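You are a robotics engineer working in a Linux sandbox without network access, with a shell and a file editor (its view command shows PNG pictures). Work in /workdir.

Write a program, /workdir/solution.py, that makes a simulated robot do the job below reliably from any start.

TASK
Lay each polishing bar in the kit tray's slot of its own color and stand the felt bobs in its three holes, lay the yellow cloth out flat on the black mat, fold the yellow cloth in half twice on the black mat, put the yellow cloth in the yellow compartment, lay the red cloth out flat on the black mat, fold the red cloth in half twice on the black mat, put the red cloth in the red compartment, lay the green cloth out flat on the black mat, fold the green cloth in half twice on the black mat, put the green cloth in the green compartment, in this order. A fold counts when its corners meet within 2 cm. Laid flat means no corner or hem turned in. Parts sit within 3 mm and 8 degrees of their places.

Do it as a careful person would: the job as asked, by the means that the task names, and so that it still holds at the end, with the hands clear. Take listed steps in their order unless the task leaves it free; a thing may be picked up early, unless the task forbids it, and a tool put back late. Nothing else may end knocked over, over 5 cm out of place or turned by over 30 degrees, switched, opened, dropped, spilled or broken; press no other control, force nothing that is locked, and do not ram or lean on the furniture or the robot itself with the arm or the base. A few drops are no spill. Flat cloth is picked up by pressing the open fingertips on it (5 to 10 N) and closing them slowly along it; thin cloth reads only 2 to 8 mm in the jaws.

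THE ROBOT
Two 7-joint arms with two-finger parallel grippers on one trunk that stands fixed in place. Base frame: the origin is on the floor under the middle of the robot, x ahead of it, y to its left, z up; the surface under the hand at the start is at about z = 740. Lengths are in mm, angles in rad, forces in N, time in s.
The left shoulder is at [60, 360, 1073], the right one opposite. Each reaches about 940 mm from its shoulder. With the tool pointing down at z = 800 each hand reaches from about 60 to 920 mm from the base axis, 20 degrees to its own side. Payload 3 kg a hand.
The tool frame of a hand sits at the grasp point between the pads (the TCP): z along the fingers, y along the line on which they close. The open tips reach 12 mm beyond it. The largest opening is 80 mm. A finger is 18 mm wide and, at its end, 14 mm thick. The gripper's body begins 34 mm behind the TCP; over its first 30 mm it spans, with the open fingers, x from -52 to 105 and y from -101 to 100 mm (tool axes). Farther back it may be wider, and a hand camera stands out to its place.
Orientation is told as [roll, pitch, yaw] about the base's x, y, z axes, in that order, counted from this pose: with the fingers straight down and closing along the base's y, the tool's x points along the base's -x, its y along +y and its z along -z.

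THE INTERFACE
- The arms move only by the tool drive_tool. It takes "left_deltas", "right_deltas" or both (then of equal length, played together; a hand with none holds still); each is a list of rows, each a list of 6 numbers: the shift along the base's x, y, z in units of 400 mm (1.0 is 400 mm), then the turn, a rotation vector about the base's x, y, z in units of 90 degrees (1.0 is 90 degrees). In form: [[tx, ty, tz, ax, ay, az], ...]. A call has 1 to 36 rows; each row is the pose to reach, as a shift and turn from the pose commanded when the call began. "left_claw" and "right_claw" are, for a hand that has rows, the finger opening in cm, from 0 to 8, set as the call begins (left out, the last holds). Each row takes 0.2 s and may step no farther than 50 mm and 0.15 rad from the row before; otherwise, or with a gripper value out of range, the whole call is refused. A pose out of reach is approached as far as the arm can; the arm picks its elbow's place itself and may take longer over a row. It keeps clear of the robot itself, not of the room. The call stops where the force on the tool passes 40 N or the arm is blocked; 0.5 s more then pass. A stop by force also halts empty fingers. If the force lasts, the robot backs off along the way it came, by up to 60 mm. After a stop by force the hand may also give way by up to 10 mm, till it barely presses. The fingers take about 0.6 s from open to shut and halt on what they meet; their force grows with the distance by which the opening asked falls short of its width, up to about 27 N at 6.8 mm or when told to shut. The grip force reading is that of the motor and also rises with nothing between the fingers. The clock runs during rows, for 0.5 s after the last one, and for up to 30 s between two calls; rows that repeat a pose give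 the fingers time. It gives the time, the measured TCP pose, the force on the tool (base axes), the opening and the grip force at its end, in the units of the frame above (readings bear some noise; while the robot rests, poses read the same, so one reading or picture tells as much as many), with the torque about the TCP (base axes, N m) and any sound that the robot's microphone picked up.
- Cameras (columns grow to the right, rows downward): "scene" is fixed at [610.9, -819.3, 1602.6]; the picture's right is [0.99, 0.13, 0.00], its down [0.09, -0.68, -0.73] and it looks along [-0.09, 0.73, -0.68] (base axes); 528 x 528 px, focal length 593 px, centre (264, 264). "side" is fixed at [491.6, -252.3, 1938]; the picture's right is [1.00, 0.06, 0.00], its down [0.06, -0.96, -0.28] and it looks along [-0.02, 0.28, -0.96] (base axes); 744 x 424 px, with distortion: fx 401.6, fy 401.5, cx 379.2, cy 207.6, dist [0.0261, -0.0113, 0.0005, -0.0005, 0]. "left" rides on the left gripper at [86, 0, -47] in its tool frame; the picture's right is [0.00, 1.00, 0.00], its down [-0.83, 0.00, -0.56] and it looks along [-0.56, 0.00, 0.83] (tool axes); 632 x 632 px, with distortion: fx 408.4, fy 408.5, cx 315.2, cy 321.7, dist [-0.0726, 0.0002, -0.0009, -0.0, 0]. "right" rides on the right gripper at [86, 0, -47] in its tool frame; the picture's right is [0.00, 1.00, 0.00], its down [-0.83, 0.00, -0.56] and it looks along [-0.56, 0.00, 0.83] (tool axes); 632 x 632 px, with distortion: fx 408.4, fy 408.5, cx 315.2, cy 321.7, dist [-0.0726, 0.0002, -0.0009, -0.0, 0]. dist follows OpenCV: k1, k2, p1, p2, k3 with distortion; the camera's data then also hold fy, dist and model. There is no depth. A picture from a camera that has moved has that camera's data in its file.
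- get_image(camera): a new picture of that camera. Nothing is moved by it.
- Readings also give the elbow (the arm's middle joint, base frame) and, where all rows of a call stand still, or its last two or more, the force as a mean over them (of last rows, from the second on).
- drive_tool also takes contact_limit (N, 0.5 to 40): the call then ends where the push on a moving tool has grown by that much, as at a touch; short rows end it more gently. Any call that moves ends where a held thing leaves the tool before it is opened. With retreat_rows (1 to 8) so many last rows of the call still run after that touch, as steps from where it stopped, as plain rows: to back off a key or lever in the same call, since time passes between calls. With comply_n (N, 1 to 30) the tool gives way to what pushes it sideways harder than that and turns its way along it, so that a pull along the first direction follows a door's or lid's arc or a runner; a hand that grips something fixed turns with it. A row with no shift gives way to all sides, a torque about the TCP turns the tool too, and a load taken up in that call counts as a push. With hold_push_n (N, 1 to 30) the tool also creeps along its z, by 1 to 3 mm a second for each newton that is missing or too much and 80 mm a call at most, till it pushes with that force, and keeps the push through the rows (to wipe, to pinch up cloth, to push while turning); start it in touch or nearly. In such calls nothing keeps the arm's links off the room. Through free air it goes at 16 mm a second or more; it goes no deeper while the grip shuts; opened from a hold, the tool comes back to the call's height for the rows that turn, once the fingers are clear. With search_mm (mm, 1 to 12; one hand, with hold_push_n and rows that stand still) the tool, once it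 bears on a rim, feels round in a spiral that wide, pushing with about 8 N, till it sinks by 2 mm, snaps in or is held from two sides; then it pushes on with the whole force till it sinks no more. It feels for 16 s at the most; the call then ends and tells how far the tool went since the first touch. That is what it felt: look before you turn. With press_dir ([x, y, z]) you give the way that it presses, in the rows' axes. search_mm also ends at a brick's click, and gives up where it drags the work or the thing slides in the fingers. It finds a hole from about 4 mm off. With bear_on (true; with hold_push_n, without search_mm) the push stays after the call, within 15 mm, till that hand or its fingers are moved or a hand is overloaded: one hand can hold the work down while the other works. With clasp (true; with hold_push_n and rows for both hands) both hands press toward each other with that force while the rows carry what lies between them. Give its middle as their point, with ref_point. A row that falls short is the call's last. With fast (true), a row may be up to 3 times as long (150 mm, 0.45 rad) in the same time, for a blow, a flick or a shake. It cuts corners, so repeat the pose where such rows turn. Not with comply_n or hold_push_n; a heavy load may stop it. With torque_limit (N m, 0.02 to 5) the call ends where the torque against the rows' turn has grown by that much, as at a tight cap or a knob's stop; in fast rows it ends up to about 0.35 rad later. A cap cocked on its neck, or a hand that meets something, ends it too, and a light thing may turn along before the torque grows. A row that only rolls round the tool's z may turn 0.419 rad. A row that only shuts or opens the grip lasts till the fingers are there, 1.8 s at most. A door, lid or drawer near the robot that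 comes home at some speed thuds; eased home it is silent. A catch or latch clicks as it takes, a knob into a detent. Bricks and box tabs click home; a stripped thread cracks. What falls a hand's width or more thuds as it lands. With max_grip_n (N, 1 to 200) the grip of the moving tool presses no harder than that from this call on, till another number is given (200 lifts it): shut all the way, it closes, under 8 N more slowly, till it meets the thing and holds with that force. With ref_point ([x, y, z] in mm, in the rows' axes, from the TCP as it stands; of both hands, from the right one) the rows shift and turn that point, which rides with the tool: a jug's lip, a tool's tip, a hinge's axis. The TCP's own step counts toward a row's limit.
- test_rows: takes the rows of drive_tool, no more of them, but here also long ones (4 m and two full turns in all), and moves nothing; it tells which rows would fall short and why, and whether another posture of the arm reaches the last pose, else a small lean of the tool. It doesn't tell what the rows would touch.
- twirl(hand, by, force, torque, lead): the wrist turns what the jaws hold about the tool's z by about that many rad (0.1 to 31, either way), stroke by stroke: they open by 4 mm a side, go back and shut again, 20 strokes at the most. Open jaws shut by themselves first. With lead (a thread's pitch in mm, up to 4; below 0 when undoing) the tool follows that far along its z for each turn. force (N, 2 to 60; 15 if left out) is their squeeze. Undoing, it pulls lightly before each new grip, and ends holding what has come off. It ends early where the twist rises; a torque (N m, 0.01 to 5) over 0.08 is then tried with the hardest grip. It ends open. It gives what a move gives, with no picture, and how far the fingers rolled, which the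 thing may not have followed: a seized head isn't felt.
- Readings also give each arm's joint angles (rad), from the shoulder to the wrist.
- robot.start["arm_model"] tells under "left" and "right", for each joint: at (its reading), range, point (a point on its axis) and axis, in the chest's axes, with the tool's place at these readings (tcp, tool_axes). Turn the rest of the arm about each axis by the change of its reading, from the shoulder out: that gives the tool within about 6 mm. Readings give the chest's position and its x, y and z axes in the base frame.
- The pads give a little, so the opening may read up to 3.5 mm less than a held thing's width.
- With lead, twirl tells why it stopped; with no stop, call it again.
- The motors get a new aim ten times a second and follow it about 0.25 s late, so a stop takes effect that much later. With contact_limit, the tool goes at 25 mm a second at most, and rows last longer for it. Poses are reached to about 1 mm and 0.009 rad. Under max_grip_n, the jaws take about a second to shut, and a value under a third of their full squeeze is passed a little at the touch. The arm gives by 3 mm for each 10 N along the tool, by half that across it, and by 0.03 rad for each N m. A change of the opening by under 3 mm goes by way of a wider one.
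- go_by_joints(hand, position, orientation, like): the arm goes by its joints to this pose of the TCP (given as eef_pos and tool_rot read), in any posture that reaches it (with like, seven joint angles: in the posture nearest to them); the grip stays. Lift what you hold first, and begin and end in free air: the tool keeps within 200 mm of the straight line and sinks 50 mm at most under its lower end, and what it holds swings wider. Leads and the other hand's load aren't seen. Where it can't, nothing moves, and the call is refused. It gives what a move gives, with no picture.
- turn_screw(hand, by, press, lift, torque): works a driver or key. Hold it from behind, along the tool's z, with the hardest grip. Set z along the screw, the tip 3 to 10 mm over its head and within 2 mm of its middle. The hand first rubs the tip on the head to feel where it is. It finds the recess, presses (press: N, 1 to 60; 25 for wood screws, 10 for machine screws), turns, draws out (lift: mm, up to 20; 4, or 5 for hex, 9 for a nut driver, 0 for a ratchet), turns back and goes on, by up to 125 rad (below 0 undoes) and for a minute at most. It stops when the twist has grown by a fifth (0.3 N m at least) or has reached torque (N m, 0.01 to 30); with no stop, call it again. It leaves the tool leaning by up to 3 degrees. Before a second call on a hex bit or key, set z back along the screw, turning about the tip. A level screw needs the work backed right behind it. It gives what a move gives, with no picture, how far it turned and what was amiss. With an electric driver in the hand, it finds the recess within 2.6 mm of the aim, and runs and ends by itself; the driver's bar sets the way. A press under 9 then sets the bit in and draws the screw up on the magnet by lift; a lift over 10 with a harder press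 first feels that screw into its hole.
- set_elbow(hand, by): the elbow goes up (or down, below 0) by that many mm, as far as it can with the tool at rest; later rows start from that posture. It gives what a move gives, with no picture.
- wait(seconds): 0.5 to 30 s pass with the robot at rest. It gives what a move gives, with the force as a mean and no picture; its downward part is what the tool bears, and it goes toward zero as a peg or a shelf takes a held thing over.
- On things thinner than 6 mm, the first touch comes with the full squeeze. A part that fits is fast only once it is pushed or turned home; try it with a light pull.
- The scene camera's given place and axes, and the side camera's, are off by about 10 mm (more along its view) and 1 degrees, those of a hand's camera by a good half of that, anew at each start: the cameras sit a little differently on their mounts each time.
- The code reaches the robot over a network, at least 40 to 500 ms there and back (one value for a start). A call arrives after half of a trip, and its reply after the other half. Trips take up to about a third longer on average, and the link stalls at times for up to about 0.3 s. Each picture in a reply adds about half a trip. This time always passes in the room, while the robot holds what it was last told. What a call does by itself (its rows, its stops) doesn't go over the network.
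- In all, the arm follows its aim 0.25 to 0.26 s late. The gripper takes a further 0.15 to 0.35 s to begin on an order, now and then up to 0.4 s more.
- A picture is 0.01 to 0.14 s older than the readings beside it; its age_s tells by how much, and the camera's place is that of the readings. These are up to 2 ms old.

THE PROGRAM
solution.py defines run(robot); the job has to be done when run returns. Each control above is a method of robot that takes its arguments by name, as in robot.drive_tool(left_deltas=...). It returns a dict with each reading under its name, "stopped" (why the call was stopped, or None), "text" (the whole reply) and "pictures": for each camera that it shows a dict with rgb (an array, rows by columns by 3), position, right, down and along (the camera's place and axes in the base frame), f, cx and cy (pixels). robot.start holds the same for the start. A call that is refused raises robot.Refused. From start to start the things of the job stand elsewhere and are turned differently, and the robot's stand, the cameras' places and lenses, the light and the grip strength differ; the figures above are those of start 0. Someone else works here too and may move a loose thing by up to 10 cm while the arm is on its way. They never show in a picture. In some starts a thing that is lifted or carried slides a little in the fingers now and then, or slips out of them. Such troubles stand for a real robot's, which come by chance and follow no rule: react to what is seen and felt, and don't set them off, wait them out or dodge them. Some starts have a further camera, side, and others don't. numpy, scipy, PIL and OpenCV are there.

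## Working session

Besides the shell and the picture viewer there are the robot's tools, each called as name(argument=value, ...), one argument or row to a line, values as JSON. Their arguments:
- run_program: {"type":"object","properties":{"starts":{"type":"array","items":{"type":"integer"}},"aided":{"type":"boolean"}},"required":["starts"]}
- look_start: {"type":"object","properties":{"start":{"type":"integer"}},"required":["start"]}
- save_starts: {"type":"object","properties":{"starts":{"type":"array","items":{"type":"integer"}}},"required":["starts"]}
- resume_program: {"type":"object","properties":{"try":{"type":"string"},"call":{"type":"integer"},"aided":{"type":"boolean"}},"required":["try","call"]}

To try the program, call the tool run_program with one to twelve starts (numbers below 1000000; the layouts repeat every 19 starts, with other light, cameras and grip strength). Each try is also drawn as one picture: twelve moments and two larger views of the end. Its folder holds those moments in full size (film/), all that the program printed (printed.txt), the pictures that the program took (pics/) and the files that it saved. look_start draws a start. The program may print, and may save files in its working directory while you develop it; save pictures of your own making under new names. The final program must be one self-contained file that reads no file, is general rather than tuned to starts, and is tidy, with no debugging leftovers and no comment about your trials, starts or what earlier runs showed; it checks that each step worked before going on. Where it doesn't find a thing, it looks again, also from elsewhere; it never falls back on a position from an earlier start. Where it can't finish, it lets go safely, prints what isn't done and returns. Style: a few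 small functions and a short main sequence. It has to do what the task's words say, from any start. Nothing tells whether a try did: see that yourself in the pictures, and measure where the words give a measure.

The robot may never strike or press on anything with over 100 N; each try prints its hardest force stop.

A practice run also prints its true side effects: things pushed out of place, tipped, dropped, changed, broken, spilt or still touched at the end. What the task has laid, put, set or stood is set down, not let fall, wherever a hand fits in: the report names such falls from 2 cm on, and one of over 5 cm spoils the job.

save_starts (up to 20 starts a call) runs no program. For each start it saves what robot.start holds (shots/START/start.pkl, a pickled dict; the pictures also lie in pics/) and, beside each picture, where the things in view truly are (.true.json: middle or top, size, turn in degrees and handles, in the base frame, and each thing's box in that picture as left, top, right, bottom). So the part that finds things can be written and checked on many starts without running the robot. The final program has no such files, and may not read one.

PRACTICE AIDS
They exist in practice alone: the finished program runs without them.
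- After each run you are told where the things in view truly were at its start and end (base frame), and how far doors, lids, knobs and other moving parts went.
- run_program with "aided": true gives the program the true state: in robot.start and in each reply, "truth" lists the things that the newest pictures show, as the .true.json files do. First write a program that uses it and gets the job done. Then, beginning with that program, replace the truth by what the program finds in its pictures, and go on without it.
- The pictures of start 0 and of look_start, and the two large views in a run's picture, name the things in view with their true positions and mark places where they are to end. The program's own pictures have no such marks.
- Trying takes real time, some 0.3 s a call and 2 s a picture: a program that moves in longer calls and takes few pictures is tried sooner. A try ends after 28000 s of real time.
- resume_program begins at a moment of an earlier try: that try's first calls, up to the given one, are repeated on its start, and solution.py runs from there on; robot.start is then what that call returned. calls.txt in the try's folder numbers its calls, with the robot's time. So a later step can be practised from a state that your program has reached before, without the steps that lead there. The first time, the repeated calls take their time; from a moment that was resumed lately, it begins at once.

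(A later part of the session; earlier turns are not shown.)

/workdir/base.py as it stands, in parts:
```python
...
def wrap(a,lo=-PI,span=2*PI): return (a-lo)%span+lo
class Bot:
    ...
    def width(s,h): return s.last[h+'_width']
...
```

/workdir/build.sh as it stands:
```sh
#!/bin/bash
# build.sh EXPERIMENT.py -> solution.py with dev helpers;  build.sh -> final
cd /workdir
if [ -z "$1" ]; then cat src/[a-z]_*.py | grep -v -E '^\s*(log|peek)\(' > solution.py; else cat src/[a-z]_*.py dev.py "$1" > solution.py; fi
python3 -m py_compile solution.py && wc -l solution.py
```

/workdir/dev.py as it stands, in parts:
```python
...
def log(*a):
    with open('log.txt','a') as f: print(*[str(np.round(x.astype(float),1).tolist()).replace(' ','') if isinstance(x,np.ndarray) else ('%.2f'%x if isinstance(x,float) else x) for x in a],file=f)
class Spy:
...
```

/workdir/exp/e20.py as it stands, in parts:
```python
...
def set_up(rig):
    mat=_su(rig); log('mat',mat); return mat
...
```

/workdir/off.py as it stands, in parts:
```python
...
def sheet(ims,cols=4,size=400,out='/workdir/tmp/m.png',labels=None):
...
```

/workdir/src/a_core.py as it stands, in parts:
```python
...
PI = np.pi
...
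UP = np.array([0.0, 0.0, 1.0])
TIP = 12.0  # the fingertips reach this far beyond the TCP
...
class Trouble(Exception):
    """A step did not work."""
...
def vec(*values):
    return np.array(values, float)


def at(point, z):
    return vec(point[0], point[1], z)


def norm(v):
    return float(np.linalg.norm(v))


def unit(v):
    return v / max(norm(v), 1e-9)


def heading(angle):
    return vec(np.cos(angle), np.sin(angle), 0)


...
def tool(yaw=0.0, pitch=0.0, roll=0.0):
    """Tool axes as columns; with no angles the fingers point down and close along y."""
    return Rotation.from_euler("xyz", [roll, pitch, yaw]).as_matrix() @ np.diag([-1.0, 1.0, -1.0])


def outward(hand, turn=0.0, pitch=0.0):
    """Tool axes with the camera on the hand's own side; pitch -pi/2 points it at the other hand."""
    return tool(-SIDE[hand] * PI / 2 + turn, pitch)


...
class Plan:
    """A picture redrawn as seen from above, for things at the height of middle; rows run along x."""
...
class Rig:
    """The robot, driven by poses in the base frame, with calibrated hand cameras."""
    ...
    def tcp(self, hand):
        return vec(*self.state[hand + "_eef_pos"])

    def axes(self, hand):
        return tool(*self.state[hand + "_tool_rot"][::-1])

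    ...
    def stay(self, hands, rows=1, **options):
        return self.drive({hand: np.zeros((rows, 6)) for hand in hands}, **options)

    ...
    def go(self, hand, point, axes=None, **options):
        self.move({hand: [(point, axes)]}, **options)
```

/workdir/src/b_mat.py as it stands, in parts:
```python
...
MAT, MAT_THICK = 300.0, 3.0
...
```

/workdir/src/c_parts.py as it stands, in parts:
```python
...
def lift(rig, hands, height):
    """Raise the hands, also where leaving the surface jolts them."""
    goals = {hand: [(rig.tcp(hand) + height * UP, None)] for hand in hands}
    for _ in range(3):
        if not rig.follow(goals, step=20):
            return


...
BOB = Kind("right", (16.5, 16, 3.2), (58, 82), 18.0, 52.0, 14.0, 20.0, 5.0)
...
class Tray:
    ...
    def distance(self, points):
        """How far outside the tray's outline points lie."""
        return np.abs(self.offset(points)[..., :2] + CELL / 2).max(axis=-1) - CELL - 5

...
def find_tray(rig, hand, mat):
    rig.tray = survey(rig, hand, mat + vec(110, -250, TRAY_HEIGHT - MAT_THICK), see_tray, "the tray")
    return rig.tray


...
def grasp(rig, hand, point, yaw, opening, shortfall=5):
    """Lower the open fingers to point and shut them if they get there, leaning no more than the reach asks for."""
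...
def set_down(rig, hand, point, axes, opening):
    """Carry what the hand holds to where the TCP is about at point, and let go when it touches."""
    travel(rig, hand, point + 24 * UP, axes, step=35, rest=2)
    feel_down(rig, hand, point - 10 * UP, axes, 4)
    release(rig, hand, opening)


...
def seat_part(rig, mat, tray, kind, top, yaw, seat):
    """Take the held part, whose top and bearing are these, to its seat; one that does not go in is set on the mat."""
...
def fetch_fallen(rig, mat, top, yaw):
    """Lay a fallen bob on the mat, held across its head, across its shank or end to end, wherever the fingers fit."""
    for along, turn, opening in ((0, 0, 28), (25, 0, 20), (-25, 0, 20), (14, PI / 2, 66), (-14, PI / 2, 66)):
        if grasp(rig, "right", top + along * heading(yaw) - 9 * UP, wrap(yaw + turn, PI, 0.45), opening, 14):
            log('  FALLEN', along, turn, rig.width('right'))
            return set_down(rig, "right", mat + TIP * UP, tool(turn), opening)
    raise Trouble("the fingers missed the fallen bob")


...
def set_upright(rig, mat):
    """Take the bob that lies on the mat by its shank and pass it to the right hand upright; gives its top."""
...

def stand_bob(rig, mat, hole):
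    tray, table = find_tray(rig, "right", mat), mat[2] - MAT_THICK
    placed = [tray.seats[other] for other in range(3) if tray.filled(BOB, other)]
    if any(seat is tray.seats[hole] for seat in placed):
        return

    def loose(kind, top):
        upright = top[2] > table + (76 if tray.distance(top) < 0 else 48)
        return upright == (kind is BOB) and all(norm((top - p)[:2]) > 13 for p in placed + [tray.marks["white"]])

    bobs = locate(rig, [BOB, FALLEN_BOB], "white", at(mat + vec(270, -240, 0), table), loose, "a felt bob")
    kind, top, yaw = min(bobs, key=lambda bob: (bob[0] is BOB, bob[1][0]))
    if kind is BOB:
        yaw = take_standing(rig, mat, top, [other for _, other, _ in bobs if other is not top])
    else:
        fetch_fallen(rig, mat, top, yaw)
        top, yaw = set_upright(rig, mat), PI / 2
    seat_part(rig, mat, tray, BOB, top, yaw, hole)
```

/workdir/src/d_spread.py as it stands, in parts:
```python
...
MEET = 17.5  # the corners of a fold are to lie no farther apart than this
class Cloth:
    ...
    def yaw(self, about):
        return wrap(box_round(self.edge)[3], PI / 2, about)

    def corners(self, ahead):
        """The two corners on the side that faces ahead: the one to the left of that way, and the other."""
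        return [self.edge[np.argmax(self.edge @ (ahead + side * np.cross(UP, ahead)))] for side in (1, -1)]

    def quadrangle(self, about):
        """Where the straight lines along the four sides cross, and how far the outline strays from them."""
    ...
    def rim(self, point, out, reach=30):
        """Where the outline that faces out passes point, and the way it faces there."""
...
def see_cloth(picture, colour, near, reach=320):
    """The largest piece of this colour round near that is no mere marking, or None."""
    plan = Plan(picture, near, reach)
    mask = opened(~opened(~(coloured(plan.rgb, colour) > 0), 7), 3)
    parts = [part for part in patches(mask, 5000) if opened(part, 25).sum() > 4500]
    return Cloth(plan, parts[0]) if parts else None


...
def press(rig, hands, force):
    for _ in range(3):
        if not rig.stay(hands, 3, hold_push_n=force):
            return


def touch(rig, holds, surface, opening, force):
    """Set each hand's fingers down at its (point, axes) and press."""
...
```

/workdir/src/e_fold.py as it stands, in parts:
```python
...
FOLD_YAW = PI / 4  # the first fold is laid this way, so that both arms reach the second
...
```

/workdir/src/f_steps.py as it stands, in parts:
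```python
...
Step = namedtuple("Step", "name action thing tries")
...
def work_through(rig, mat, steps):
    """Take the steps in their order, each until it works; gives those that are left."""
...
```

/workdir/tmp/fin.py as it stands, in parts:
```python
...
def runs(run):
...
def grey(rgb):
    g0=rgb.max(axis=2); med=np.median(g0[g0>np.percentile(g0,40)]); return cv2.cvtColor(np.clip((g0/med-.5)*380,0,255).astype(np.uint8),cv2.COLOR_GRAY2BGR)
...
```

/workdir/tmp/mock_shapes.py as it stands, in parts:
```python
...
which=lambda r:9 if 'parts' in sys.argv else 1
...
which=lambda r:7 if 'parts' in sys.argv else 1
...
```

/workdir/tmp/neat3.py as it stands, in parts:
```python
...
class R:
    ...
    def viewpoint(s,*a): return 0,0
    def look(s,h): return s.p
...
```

View /workdir/tmp/m.png

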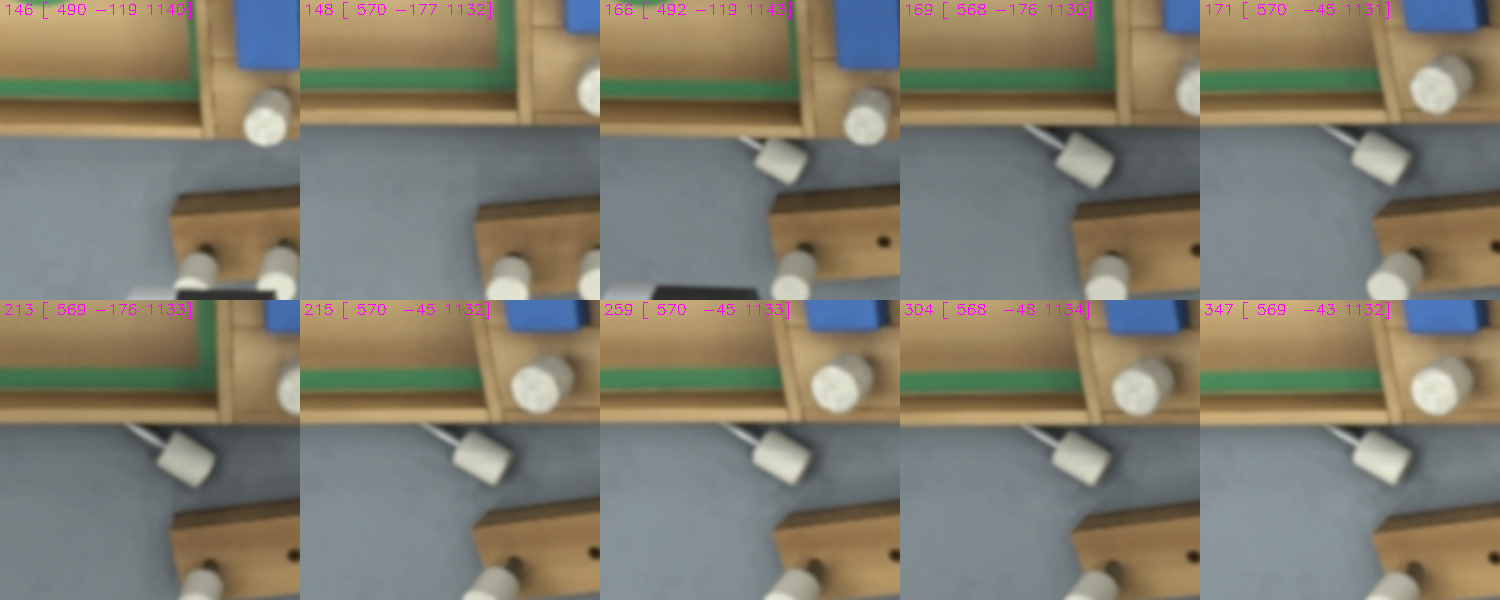

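```bash
cd /workdir; cat > tmp/g1.py <<'E'
import sys; sys.path.insert(0,'tmp')
from fin import *
np.seterr(all='ignore')
R=[]
for s,c,mat,cell,P in runs(sys.argv[1]):
    flat=see_cloth(P[0],c,mat); k,_=flat.quadrangle(0); S=np.linalg.norm(k-np.roll(k,-1,axis=0),axis=1)
    cl=see_cloth(P[1],c,mat); ahead=heading(cl.yaw(FOLD_YAW)); crease,ahead=cl.rim(sum(cl.corners(ahead))/2,ahead,100)
    depth,across=(crease-cl.edge)@ahead,(cl.edge-crease)@np.cross(UP,ahead)
    W=np.ptp(across[depth>95]); L=[depth[side*across>95].max() for side in(1,-1)]
    _,stray=cl.quadrangle(FOLD_YAW); bl=[]
    for side in (1,-1):
        out=unit(-ahead+side*np.cross(UP,ahead)); r=cl.edge@out; bl.append(np.ptp(cl.edge[r>r.max()-4]@np.cross(UP,out)))
    g=[np.hypot(2*l-S[[0,2]].mean(),W-S[[1,3]].mean()) for l in L]
    print(s,c[0],S.round(),'W %.0f'%W,np.round(L,1),'gap',np.round(g),'stray %.0f'%stray,np.round(bl))
    for k,gi,b in zip(cl.corners(-ahead)[::-1],g,bl):
        R.append((gi,f'{s}{c[0]} g{gi:.0f} b{b:.0f} s{stray:.0f}',grey(Plan(P[1],k+18*unit(cl.middle-k),35,.25).rgb)[::-1,::-1].copy()))
R.sort(key=lambda r:-r[0]); sheet([r[2] for r in R],11,160,labels=[r[1] for r in R])
E
./py tmp/g1.py 032 2>&1 | tail -40
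```

```text
72 y [243. 241. 241. 243.] W 246 [122.7 118.8] gap [5. 6.] stray 7 [11. 11.]
72 r [240. 242. 246. 243.] W 250 [121.7 120.2] gap [7. 8.] stray 6 [11. 12.]
72 g [245. 249. 244. 243.] W 249 [121.6 120.9] gap [3. 4.] stray 5 [12. 13.]
74 y [237. 240. 242. 238.] W 243 [120.9 120.9] gap [4. 5.] stray 4 [13. 12.]
74 r [237. 243. 244. 245.] W 244 [124.1 124.3] gap [8. 8.] stray 3 [11. 11.]
74 g [247. 242. 242. 239.] W 250 [121.1 119.7] gap [10. 11.] stray 5 [14. 15.]
76 y [236. 233. 231. 233.] W 237 [116.5 111.9] gap [ 5. 11.] stray 7 [13. 15.]
76 r [233. 231. 234. 233.] W 242 [115.2 114.7] gap [10. 11.] stray 9 [14. 11.]
76 g [235. 235. 235. 234.] W 239 [119.5 119.5] gap [6. 6.] stray 4 [16. 13.]
77 y [236. 240. 242. 236.] W 243 [116.3 121. ] gap [8. 6.] stray 5 [13. 13.]
77 r [240. 243. 244. 242.] W 246 [122.3 120.2] gap [5. 4.] stray 5 [13. 14.]
77 g [240. 244. 245. 241.] W 243 [122.3 118.6] gap [2. 5.] stray 5 [14. 13.]
78 y [243. 240. 238. 239.] W 245 [118.1 118.7] gap [7. 6.] stray 4 [13. 10.]
78 r [245. 247. 245. 244.] W 250 [123.7 122.8] gap [5. 4.] stray 4 [14. 10.]
78 g [241. 243. 245. 243.] W 247 [124.  121.9] gap [7. 4.] stray 5 [11. 15.]
79 y [246. 243. 242. 243.] W 248 [122.3 119.4] gap [5. 7.] stray 10 [20. 12.]
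79 r [246. 248. 247. 245.] W 251 [124.7 115.9] gap [ 6. 15.] stray 11 [20. 13.]
79 g [244. 243. 245. 247.] W 251 [123.  123.7] gap [6. 7.] stray 6 [16. 14.]
80 y [243. 244. 245. 244.] W 247 [124.1 123.8] gap [6. 5.] stray 6 [15. 11.]
80 r [247. 247. 246. 246.] W 247 [122.3 121.6] gap [2. 3.] stray 15 [15. 12.]
80 g [246. 245. 248. 250.] W 250 [125.  121.7] gap [3. 4.] stray 6 [14. 11.]
81 y [235. 235. 232. 230.] W 236 [114.3 116.5] gap [6. 3.] stray 5 [13. 12.]
81 r [235. 239. 237. 236.] W 239 [117.4 118.1] gap [2. 1.] stray 6 [15. 11.]
81 g [235. 235. 238. 228.] W 242 [117.4 118.8] gap [10. 10.] stray 6 [11. 16.]
82 y [236. 233. 240. 240.] W 241 [119.6 121.1] gap [5. 7.] stray 7 [14. 16.]
82 r [243. 240. 243. 243.] W 246 [122.2 119. ] gap [4. 6.] stray 6 [13. 15.]
82 g [243. 242. 240. 241.] W 244 [121.6 121. ] gap [3. 3.] stray 4 [13. 13.]
84 y [245. 240. 236. 242.] W 250 [118.5 118.9] gap [9. 9.] stray 11 [21. 10.]
84 r [246. 243. 244. 243.] W 252 [123. 123.] gap [ 9. 10.] stray 11 [27. 12.]
84 g [238. 241. 246. 241.] W 244 [120.7 119.5] gap [3. 5.] stray 4 [11. 11.]
85 y [241. 244. 244. 237.] W 249 [119.7 119.7] gap [9. 9.] stray 6 [16. 12.]
85 r [246. 244. 246. 244.] W 248 [116.2 123.2] gap [14.  4.] stray 8 [14. 10.]
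85 g [241. 240. 248. 248.] W 248 [122.4 122.3] gap [3. 3.] stray 4 [11. 12.]
```

View /workdir/tmp/m.png

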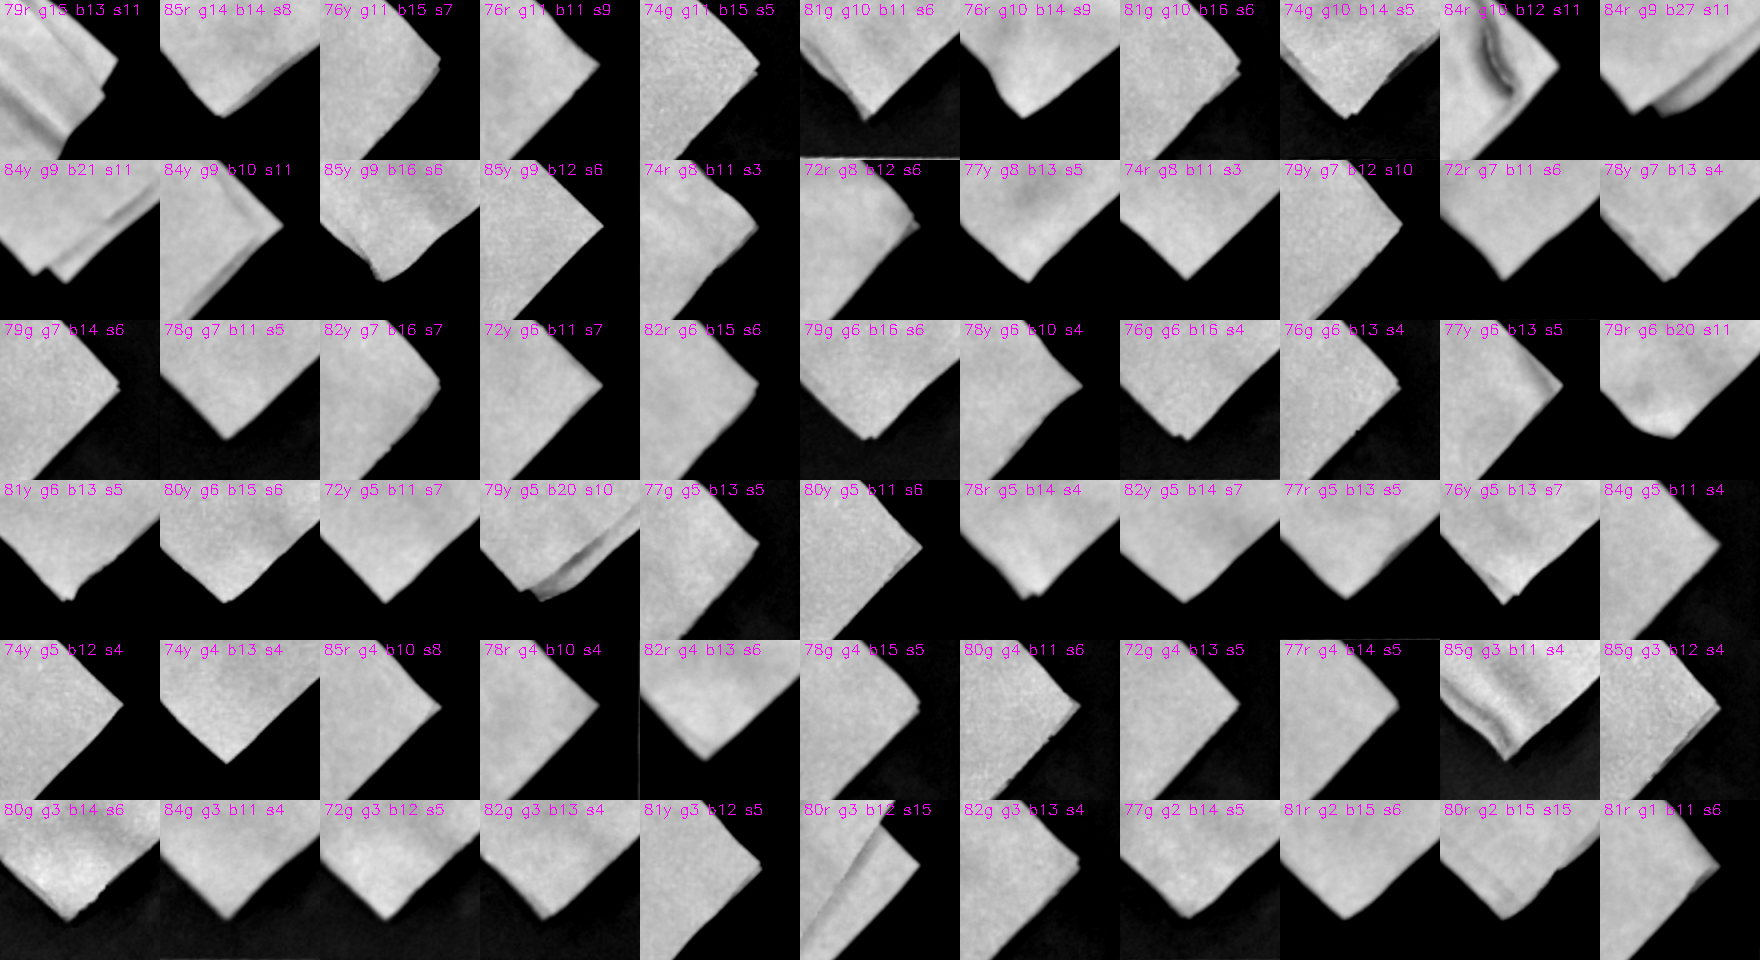

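```bash
cd /workdir; python3 - <<'E'
import re
def sub(f,a,b):
    s=open(f).read(); assert s.count(a)==1,(f,a); open(f,'w').write(s.replace(a,b))
sub('src/c_parts.py','''    """Lay a fallen bob on the mat, held across its head, across its shank or end to end, wherever the fingers fit."""
    for along, turn, opening in ((0, 0, 28), (25, 0, 20), (-25, 0, 20), (14, PI / 2, 66), (-14, PI / 2, 66)):
        if grasp(rig, "right", top + along * heading(yaw) - 9 * UP, wrap(yaw + turn, PI, 0.45), opening, 14):
            log('  FALLEN', along, turn, rig.width('right'))
            return set_down(rig, "right", mat + TIP * UP, tool(turn), opening)
    raise Trouble("the fingers missed the fallen bob")
''','''    """Lay a fallen bob on the mat, held by its head or its shank wherever the hand fits in; tells whether it did."""
    by_head = [(0, sixths * PI / 6, 30) for sixths in (0, 3, 1, -1, 2, -2)]
    for along, turn, opening in by_head + [(25, 0, 20), (-25, 0, 20), (14, PI / 2, 66), (-14, PI / 2, 66)]:
        if grasp(rig, "right", top + along * heading(yaw) - 9 * UP, wrap(yaw + turn, PI, 0.45), opening, 17):
            log('  FALLEN', along, turn, rig.width('right'))
            set_down(rig, "right", at(mat, rig.tcp("right")[2] + MAT_THICK), tool(turn), opening)
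            return True
    return False
''')
sub('src/c_parts.py','''    kind, top, yaw = min(bobs, key=lambda bob: (bob[0] is BOB, bob[1][0]))
    if kind is BOB:
        yaw = take_standing(rig, mat, top, [other for _, other, _ in bobs if other is not top])
    else:
        fetch_fallen(rig, mat, top, yaw)
        top, yaw = set_upright(rig, mat), PI / 2
    seat_part(rig, mat, tray, BOB, top, yaw, hole)
''','''    seat_part(rig, mat, tray, BOB, *take_bob(rig, mat, bobs), hole)
''')
sub('src/c_parts.py','''def stand_bob(rig, mat, hole):''','''def take_bob(rig, mat, bobs):
    """Take one of these bobs upright into the right hand, a fallen one first; gives its top and the hand's yaw."""
    for kind, top, yaw in sorted(bobs, key=lambda bob: (bob[0] is BOB, bob[1][0])):
        if kind is BOB:
            return top, take_standing(rig, mat, top, [other for _, other, _ in bobs if other is not top])
        if fetch_fallen(rig, mat, top, yaw):
            return set_upright(rig, mat), PI / 2
    raise Trouble("the fingers missed the fallen bob")


def stand_bob(rig, mat, hole):''')
sub('src/c_parts.py','at(mat, rig.tcp("right")[2] + MAT_THICK)','mat + (BOB.width + rig.tcp("right")[2] - top[2]) * UP')
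E
cat > exp/e22.py <<'E'
class Stop(BaseException): pass
CAP=1300; STAGE=[0]
_dt=Spy.drive_tool
def _dt2(s,**kw):
    if s.last['t']>CAP: raise Stop()
    return _dt(s,**kw)
Spy.drive_tool=_dt2
def probe(rig,cloth,tag,surface,spots):
    ahead,left=heading(cloth.yaw(0)),heading(cloth.yaw(0)+PI/2); k=cloth.corners(-ahead)[0]; out=[]
    for a,b in spots:
        touch(rig,{'right':(k+a*ahead+b*left,outward('right',cloth.yaw(0)))},surface,2,3)
        z=[rig.tcp('right')[2]]; press(rig,['right'],3); z.append(rig.tcp('right')[2]); press(rig,['right'],8); z.append(rig.tcp('right')[2])
        lift(rig,['right'],12); out.append(((a,b),[round(float(x-surface),1) for x in z]))
    log('PROBE',tag,out)
_cc=check_corners
def check_corners(rig,colour,cloth,limit):
    _cc(rig,colour,cloth,limit+4)
    if limit>MEET: return
    pose=rig.tcp('right'),rig.axes('right'); inside=rig.tray.distance(cloth.middle)<0
    if not inside:
        c=cloth.corners(vec(-1,0,0))[0]
        rig.go('right',*rig.viewpoint('right',c+vec(12,12,0),150,outward('right',-PI/4,-.35)),jaws=80,rest=1); rig.look('right')
    if inside: probe(rig,cloth,'cell',rig.tray.floors[colour][2]+3,((17,15),(50,45)))
    else: probe(rig,cloth,'mat',MATZ[0]+3,((17,15),(50,45),(17,15),(28,26),(45,12),(15,45),(-25,15)))
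    lift(rig,['right'],30); rig.go('right',*pose,jaws=80,rest=1); rig.look('right')
def peek(rig,tag,x=None):
    if tag=='TRY' and x.action is pack_cloth and rig.state['t']>CAP-250: raise Stop()
_ts=take_standing
def take_standing(rig,mat,top,others):
    yaw=_ts(rig,mat,top,others); STAGE[0]+=1
    if STAGE[0] in (2,3):
        lift(rig,['right'],60); rig.go('right',vec(rig.tray.insert[0]+106,top[1]-10,rig.tcp('right')[2]-10),rest=2); rig.stay(['right'],3,jaws=40)
        raise Trouble('STAGED')
    return yaw
MATZ=[0]
def run(robot):
    robot=Spy(robot); w=which(robot); log('layout',w)
    try:
        rig=Rig(robot); mat=set_up(rig); log('mat',mat); MATZ[0]=mat[2]; find_tray(rig,'right',mat)
        if w in (7,16,14,18): work_through(rig,mat,[Step(f'standing bob {h}',stand_bob,h,4) for h in range(3)])
        order=[('yellow','red','green','yellow'),('yellow','green','red','yellow'),('red','yellow','green','yellow')][w%3]
        work_through(rig,mat,[Step(f'the {c} cloth',pack_cloth,c,5) for c in order+order[1:]])
    except Stop: log('CAP')
    except Exception: log(traceback.format_exc())
E
./build.sh exp/e22.py && cat tmp/mock.py | head -70; ./py tmp/mock.py 2>&1 | tail -5; grep -E 'PROBE|Trace|Error|TROUBLE|CAP' /tmp/mock/log.txt | cut -c1-200| head; grep -B3 -A8 -m1 'GAP' /tmp/mock/log.txt | cut -c1-150
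```

```text
1501 solution.py
import pickle,sys,os
src=open('/workdir/solution.py').read(); os.makedirs('/tmp/mock',exist_ok=True); os.chdir('/tmp/mock'); open('log.txt','w')
exec(compile(src,'solution.py','exec'))
import glob
class Mock:
    class Refused(Exception): pass
    def __init__(s):
        s.start=pickle.load(open(sorted(glob.glob('/workdir/shots/0/start.pkl'))[0],'rb')); s.st={k:v for k,v in s.start.items() if k!='pictures'}; s.st['text']=''; s.st['stopped']=None; s.w=2.0
    def drive_tool(s,**kw):
        st=dict(s.st)
        for h in HANDS:
            if h+'_deltas' in kw:
                R=np.array(kw[h+'_deltas'])*np.repeat([400,PI/2],3); assert 1<=len(R)<=36; P=np.vstack([np.zeros(6),R])
                assert np.linalg.norm(np.diff(P[:,:3],axis=0),axis=1).max()<=50, 'long'
                r=Rotation.from_rotvec(P[:,3:]); assert (r[1:]*r[:-1].inv()).magnitude().max()<=.15,'turn'
                st[h+'_eef_pos']=(vec(*st[h+'_eef_pos'])+R[-1,:3]).tolist()
                ax=spin(R[-1,3:])@tool(*st[h+'_tool_rot'][::-1]); st[h+'_tool_rot']=Rotation.from_matrix(ax@np.diag([-1.,1,-1])).as_euler('xyz').tolist()
                if h+'_claw' in kw: assert 0<=kw[h+'_claw']<=8; st[h+'_width']=max(round(kw[h+'_claw']*10,1),s.w); n=len(R)
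                n=len(R); h0=h
        st['stopped']='touch' if 'contact_limit' in kw else None
        if kw.get('contact_limit')==2.5 and s.w>10: st[h0+'_eef_pos'][2]+=12
        st['t']+=n*.2+.8; st['text']=' '.join('%s%s'%(h[0],np.round(st[h+'_tool_rot'],2).tolist()) for h in HANDS if h+'_deltas' in kw).replace(', ',','); s.st=st; return st
    def go_by_joints(s,hand,position,orientation,like): s.st=dict(s.st); s.st[hand+'_joint angles']=like; return s.st
    def test_rows(s,**k): return {'text':'fine'}
    def __getattr__(s,k): return lambda **kw:1/0
    def wait(s,seconds): return s.st
    def get_image(s,camera): return {'pictures':s.start['pictures']}
def rect(mid,yaw,L,W,near,reach,cell):
    class P: pass
    pl=Plan.__new__(Plan); pl.corner=near-vec(reach,reach,0); pl.cell=cell; st=np.arange(0,2*reach,cell)
    pl.points=pl.corner+np.stack(np.meshgrid(st,st,[0.],indexing='ij'),-1)[:,:,0]; q=(pl.points-mid)@spin(UP*yaw)
    pl.rgb=np.zeros(pl.points.shape,np.float32)+100; pl.seen=np.ones(q.shape[:2],bool)
    return Cloth(pl,(np.abs(q[...,0])<L/2)&(np.abs(q[...,1])<W/2))
MAT0=vec(480,130,742.4); SH=[(0.,243,243)]
calibrate=lambda rig:MAT0.copy()
def see_cloth(p,c,near,reach=320): return rect(MAT0,*SH[0],near,reach,1.)
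def see_tray(p,near): return Tray(p,{c:vec(530,-122+52*i,774) for c,i in zip(BAR_COLOURS,(-1,0,1))})
NL=[0]
def locate(rig,kinds,colour,near,wanted,what):
    NL[0]+=1; kind=kinds[NL[0]%len(kinds)]; survey(rig,kind.hand,near,lambda p,t:1,''); rig.robot._r.w=kind.width-1.5; wanted(kind,near); return [(kind,near+vec(10,10,kind.levels[0]),.1)]
Tray.filled=lambda s,k,seat:'seat_part' in [f.name for f in traceback.extract_stack()]
def lowest_tip(rig,h,c): return rig.tcp(h)-vec(0,0,310)
def wrapf(name,shape):
    f=globals()[name]
    def g(*a,**k):
        r=f(*a,**k); SH[0]=shape; return r
    globals()[name]=g
exec(open('/workdir/tmp/mock_shapes.py').read())
run(Mock())
the yellow cloth: the upper layer does not give way
the yellow cloth: done
the green cloth: done
the red cloth: done
the yellow cloth: done
PROBE mat [((17, 15), [12.5, 12.5, 12.5]), ((50, 45), [12.5, 12.5, 12.5]), ((17, 15), [12.5, 12.5, 12.5]), ((28, 26), [12.5, 12.5, 12.5]), ((45, 12), [12.5, 12.5, 12.5]), ((15, 45), [12.5, 12.5, 12.5]
PROBE cell [((17, 15), [12.5, 12.5, 12.5]), ((50, 45), [12.5, 12.5, 12.5])]
PROBE mat [((17, 15), [12.5, 12.5, 12.5]), ((50, 45), [12.5, 12.5, 12.5]), ((17, 15), [12.5, 12.5, 12.5]), ((28, 26), [12.5, 12.5, 12.5]), ((45, 12), [12.5, 12.5, 12.5]), ((15, 45), [12.5, 12.5, 12.5]
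PROBE cell [((17, 15), [12.5, 12.5, 12.5]), ((50, 45), [12.5, 12.5, 12.5])]
PROBE mat [((17, 15), [12.5, 12.5, 12.5]), ((50, 45), [12.5, 12.5, 12.5]), ((17, 15), [12.5, 12.5, 12.5]), ((28, 26), [12.5, 12.5, 12.5]), ((45, 12), [12.5, 12.5, 12.5]), ((15, 45), [12.5, 12.5, 12.5]
PROBE cell [((17, 15), [12.5, 12.5, 12.5]), ((50, 45), [12.5, 12.5, 12.5])]
TROUBLE pack_cloth yellow the upper layer does not give way
PROBE mat [((17, 15), [12.5, 12.5, 12.5]), ((50, 45), [12.5, 12.5, 12.5]), ((17, 15), [12.5, 12.5, 12.5]), ((28, 26), [12.5, 12.5, 12.5]), ((45, 12), [12.5, 12.5, 12.5]), ((15, 45), [12.5, 12.5, 12.5]
PROBE cell [((17, 15), [12.5, 12.5, 12.5]), ((50, 45), [12.5, 12.5, 12.5])]
PROBE mat [((17, 15), [12.5, 12.5, 12.5]), ((50, 45), [12.5, 12.5, 12.5]), ((17, 15), [12.5, 12.5, 12.5]), ((28, 26), [12.5, 12.5, 12.5]), ((45, 12), [12.5, 12.5, 12.5]), ((15, 45), [12.5, 12.5, 12.5]
   PACKET 0.260 124.00 122.00 0.00 0.00
t290 ld_again/view_packet/check_corners/check_corners n7 r[429.4,80.5,864.9] F[0,0,0] w80.0 g0  r[-0.0,0.1,0.79]
  pic 16 right ld_again/view_packet/check_corners/check_corners
GAP 10.00
t292 fold_again/view_packet/check_corners n5 r[413.5,63.4,817.5] F[0,0,0] w80.0 g0  r[0.0,-0.35,0.79]
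  pic 17 right fold_again/view_packet/check_corners
t293 fold_again/view_packet/check_corners/probe/touch n1 r[413.5,63.4,817.5] F[0,0,0] w2.0 g0  r[0.0,-0.35,0.79]
t295 fold_again/view_packet/check_corners/probe/touch n8 r[436.4,83.4,768.4] F[0,0,0] w2.0 g0  r[0.0,0.0,1.57]
t296 fold_again/view_packet/check_corners/probe/touch n3 r[436.4,83.4,761.4] F[0,0,0] w2.0 g0  r[0.0,0.0,1.57]
t298 fold_again/view_packet/check_corners/probe/touch n3 r[436.4,83.4,757.9] F[0,0,0] w2.0 g0  r[0.0,0.0,1.57]
t299 gain/view_packet/check_corners/probe/touch/press n3 r[436.4,83.4,757.9] F[0,0,0] w2.0 g0 T[1,0]  r[0.0,0.0,1.57]
t301 fold_again/view_packet/check_corners/probe/press n3 r[436.4,83.4,757.9] F[0,0,0] w2.0 g0 T[1,0]  r[0.0,0.0,1.57]
```

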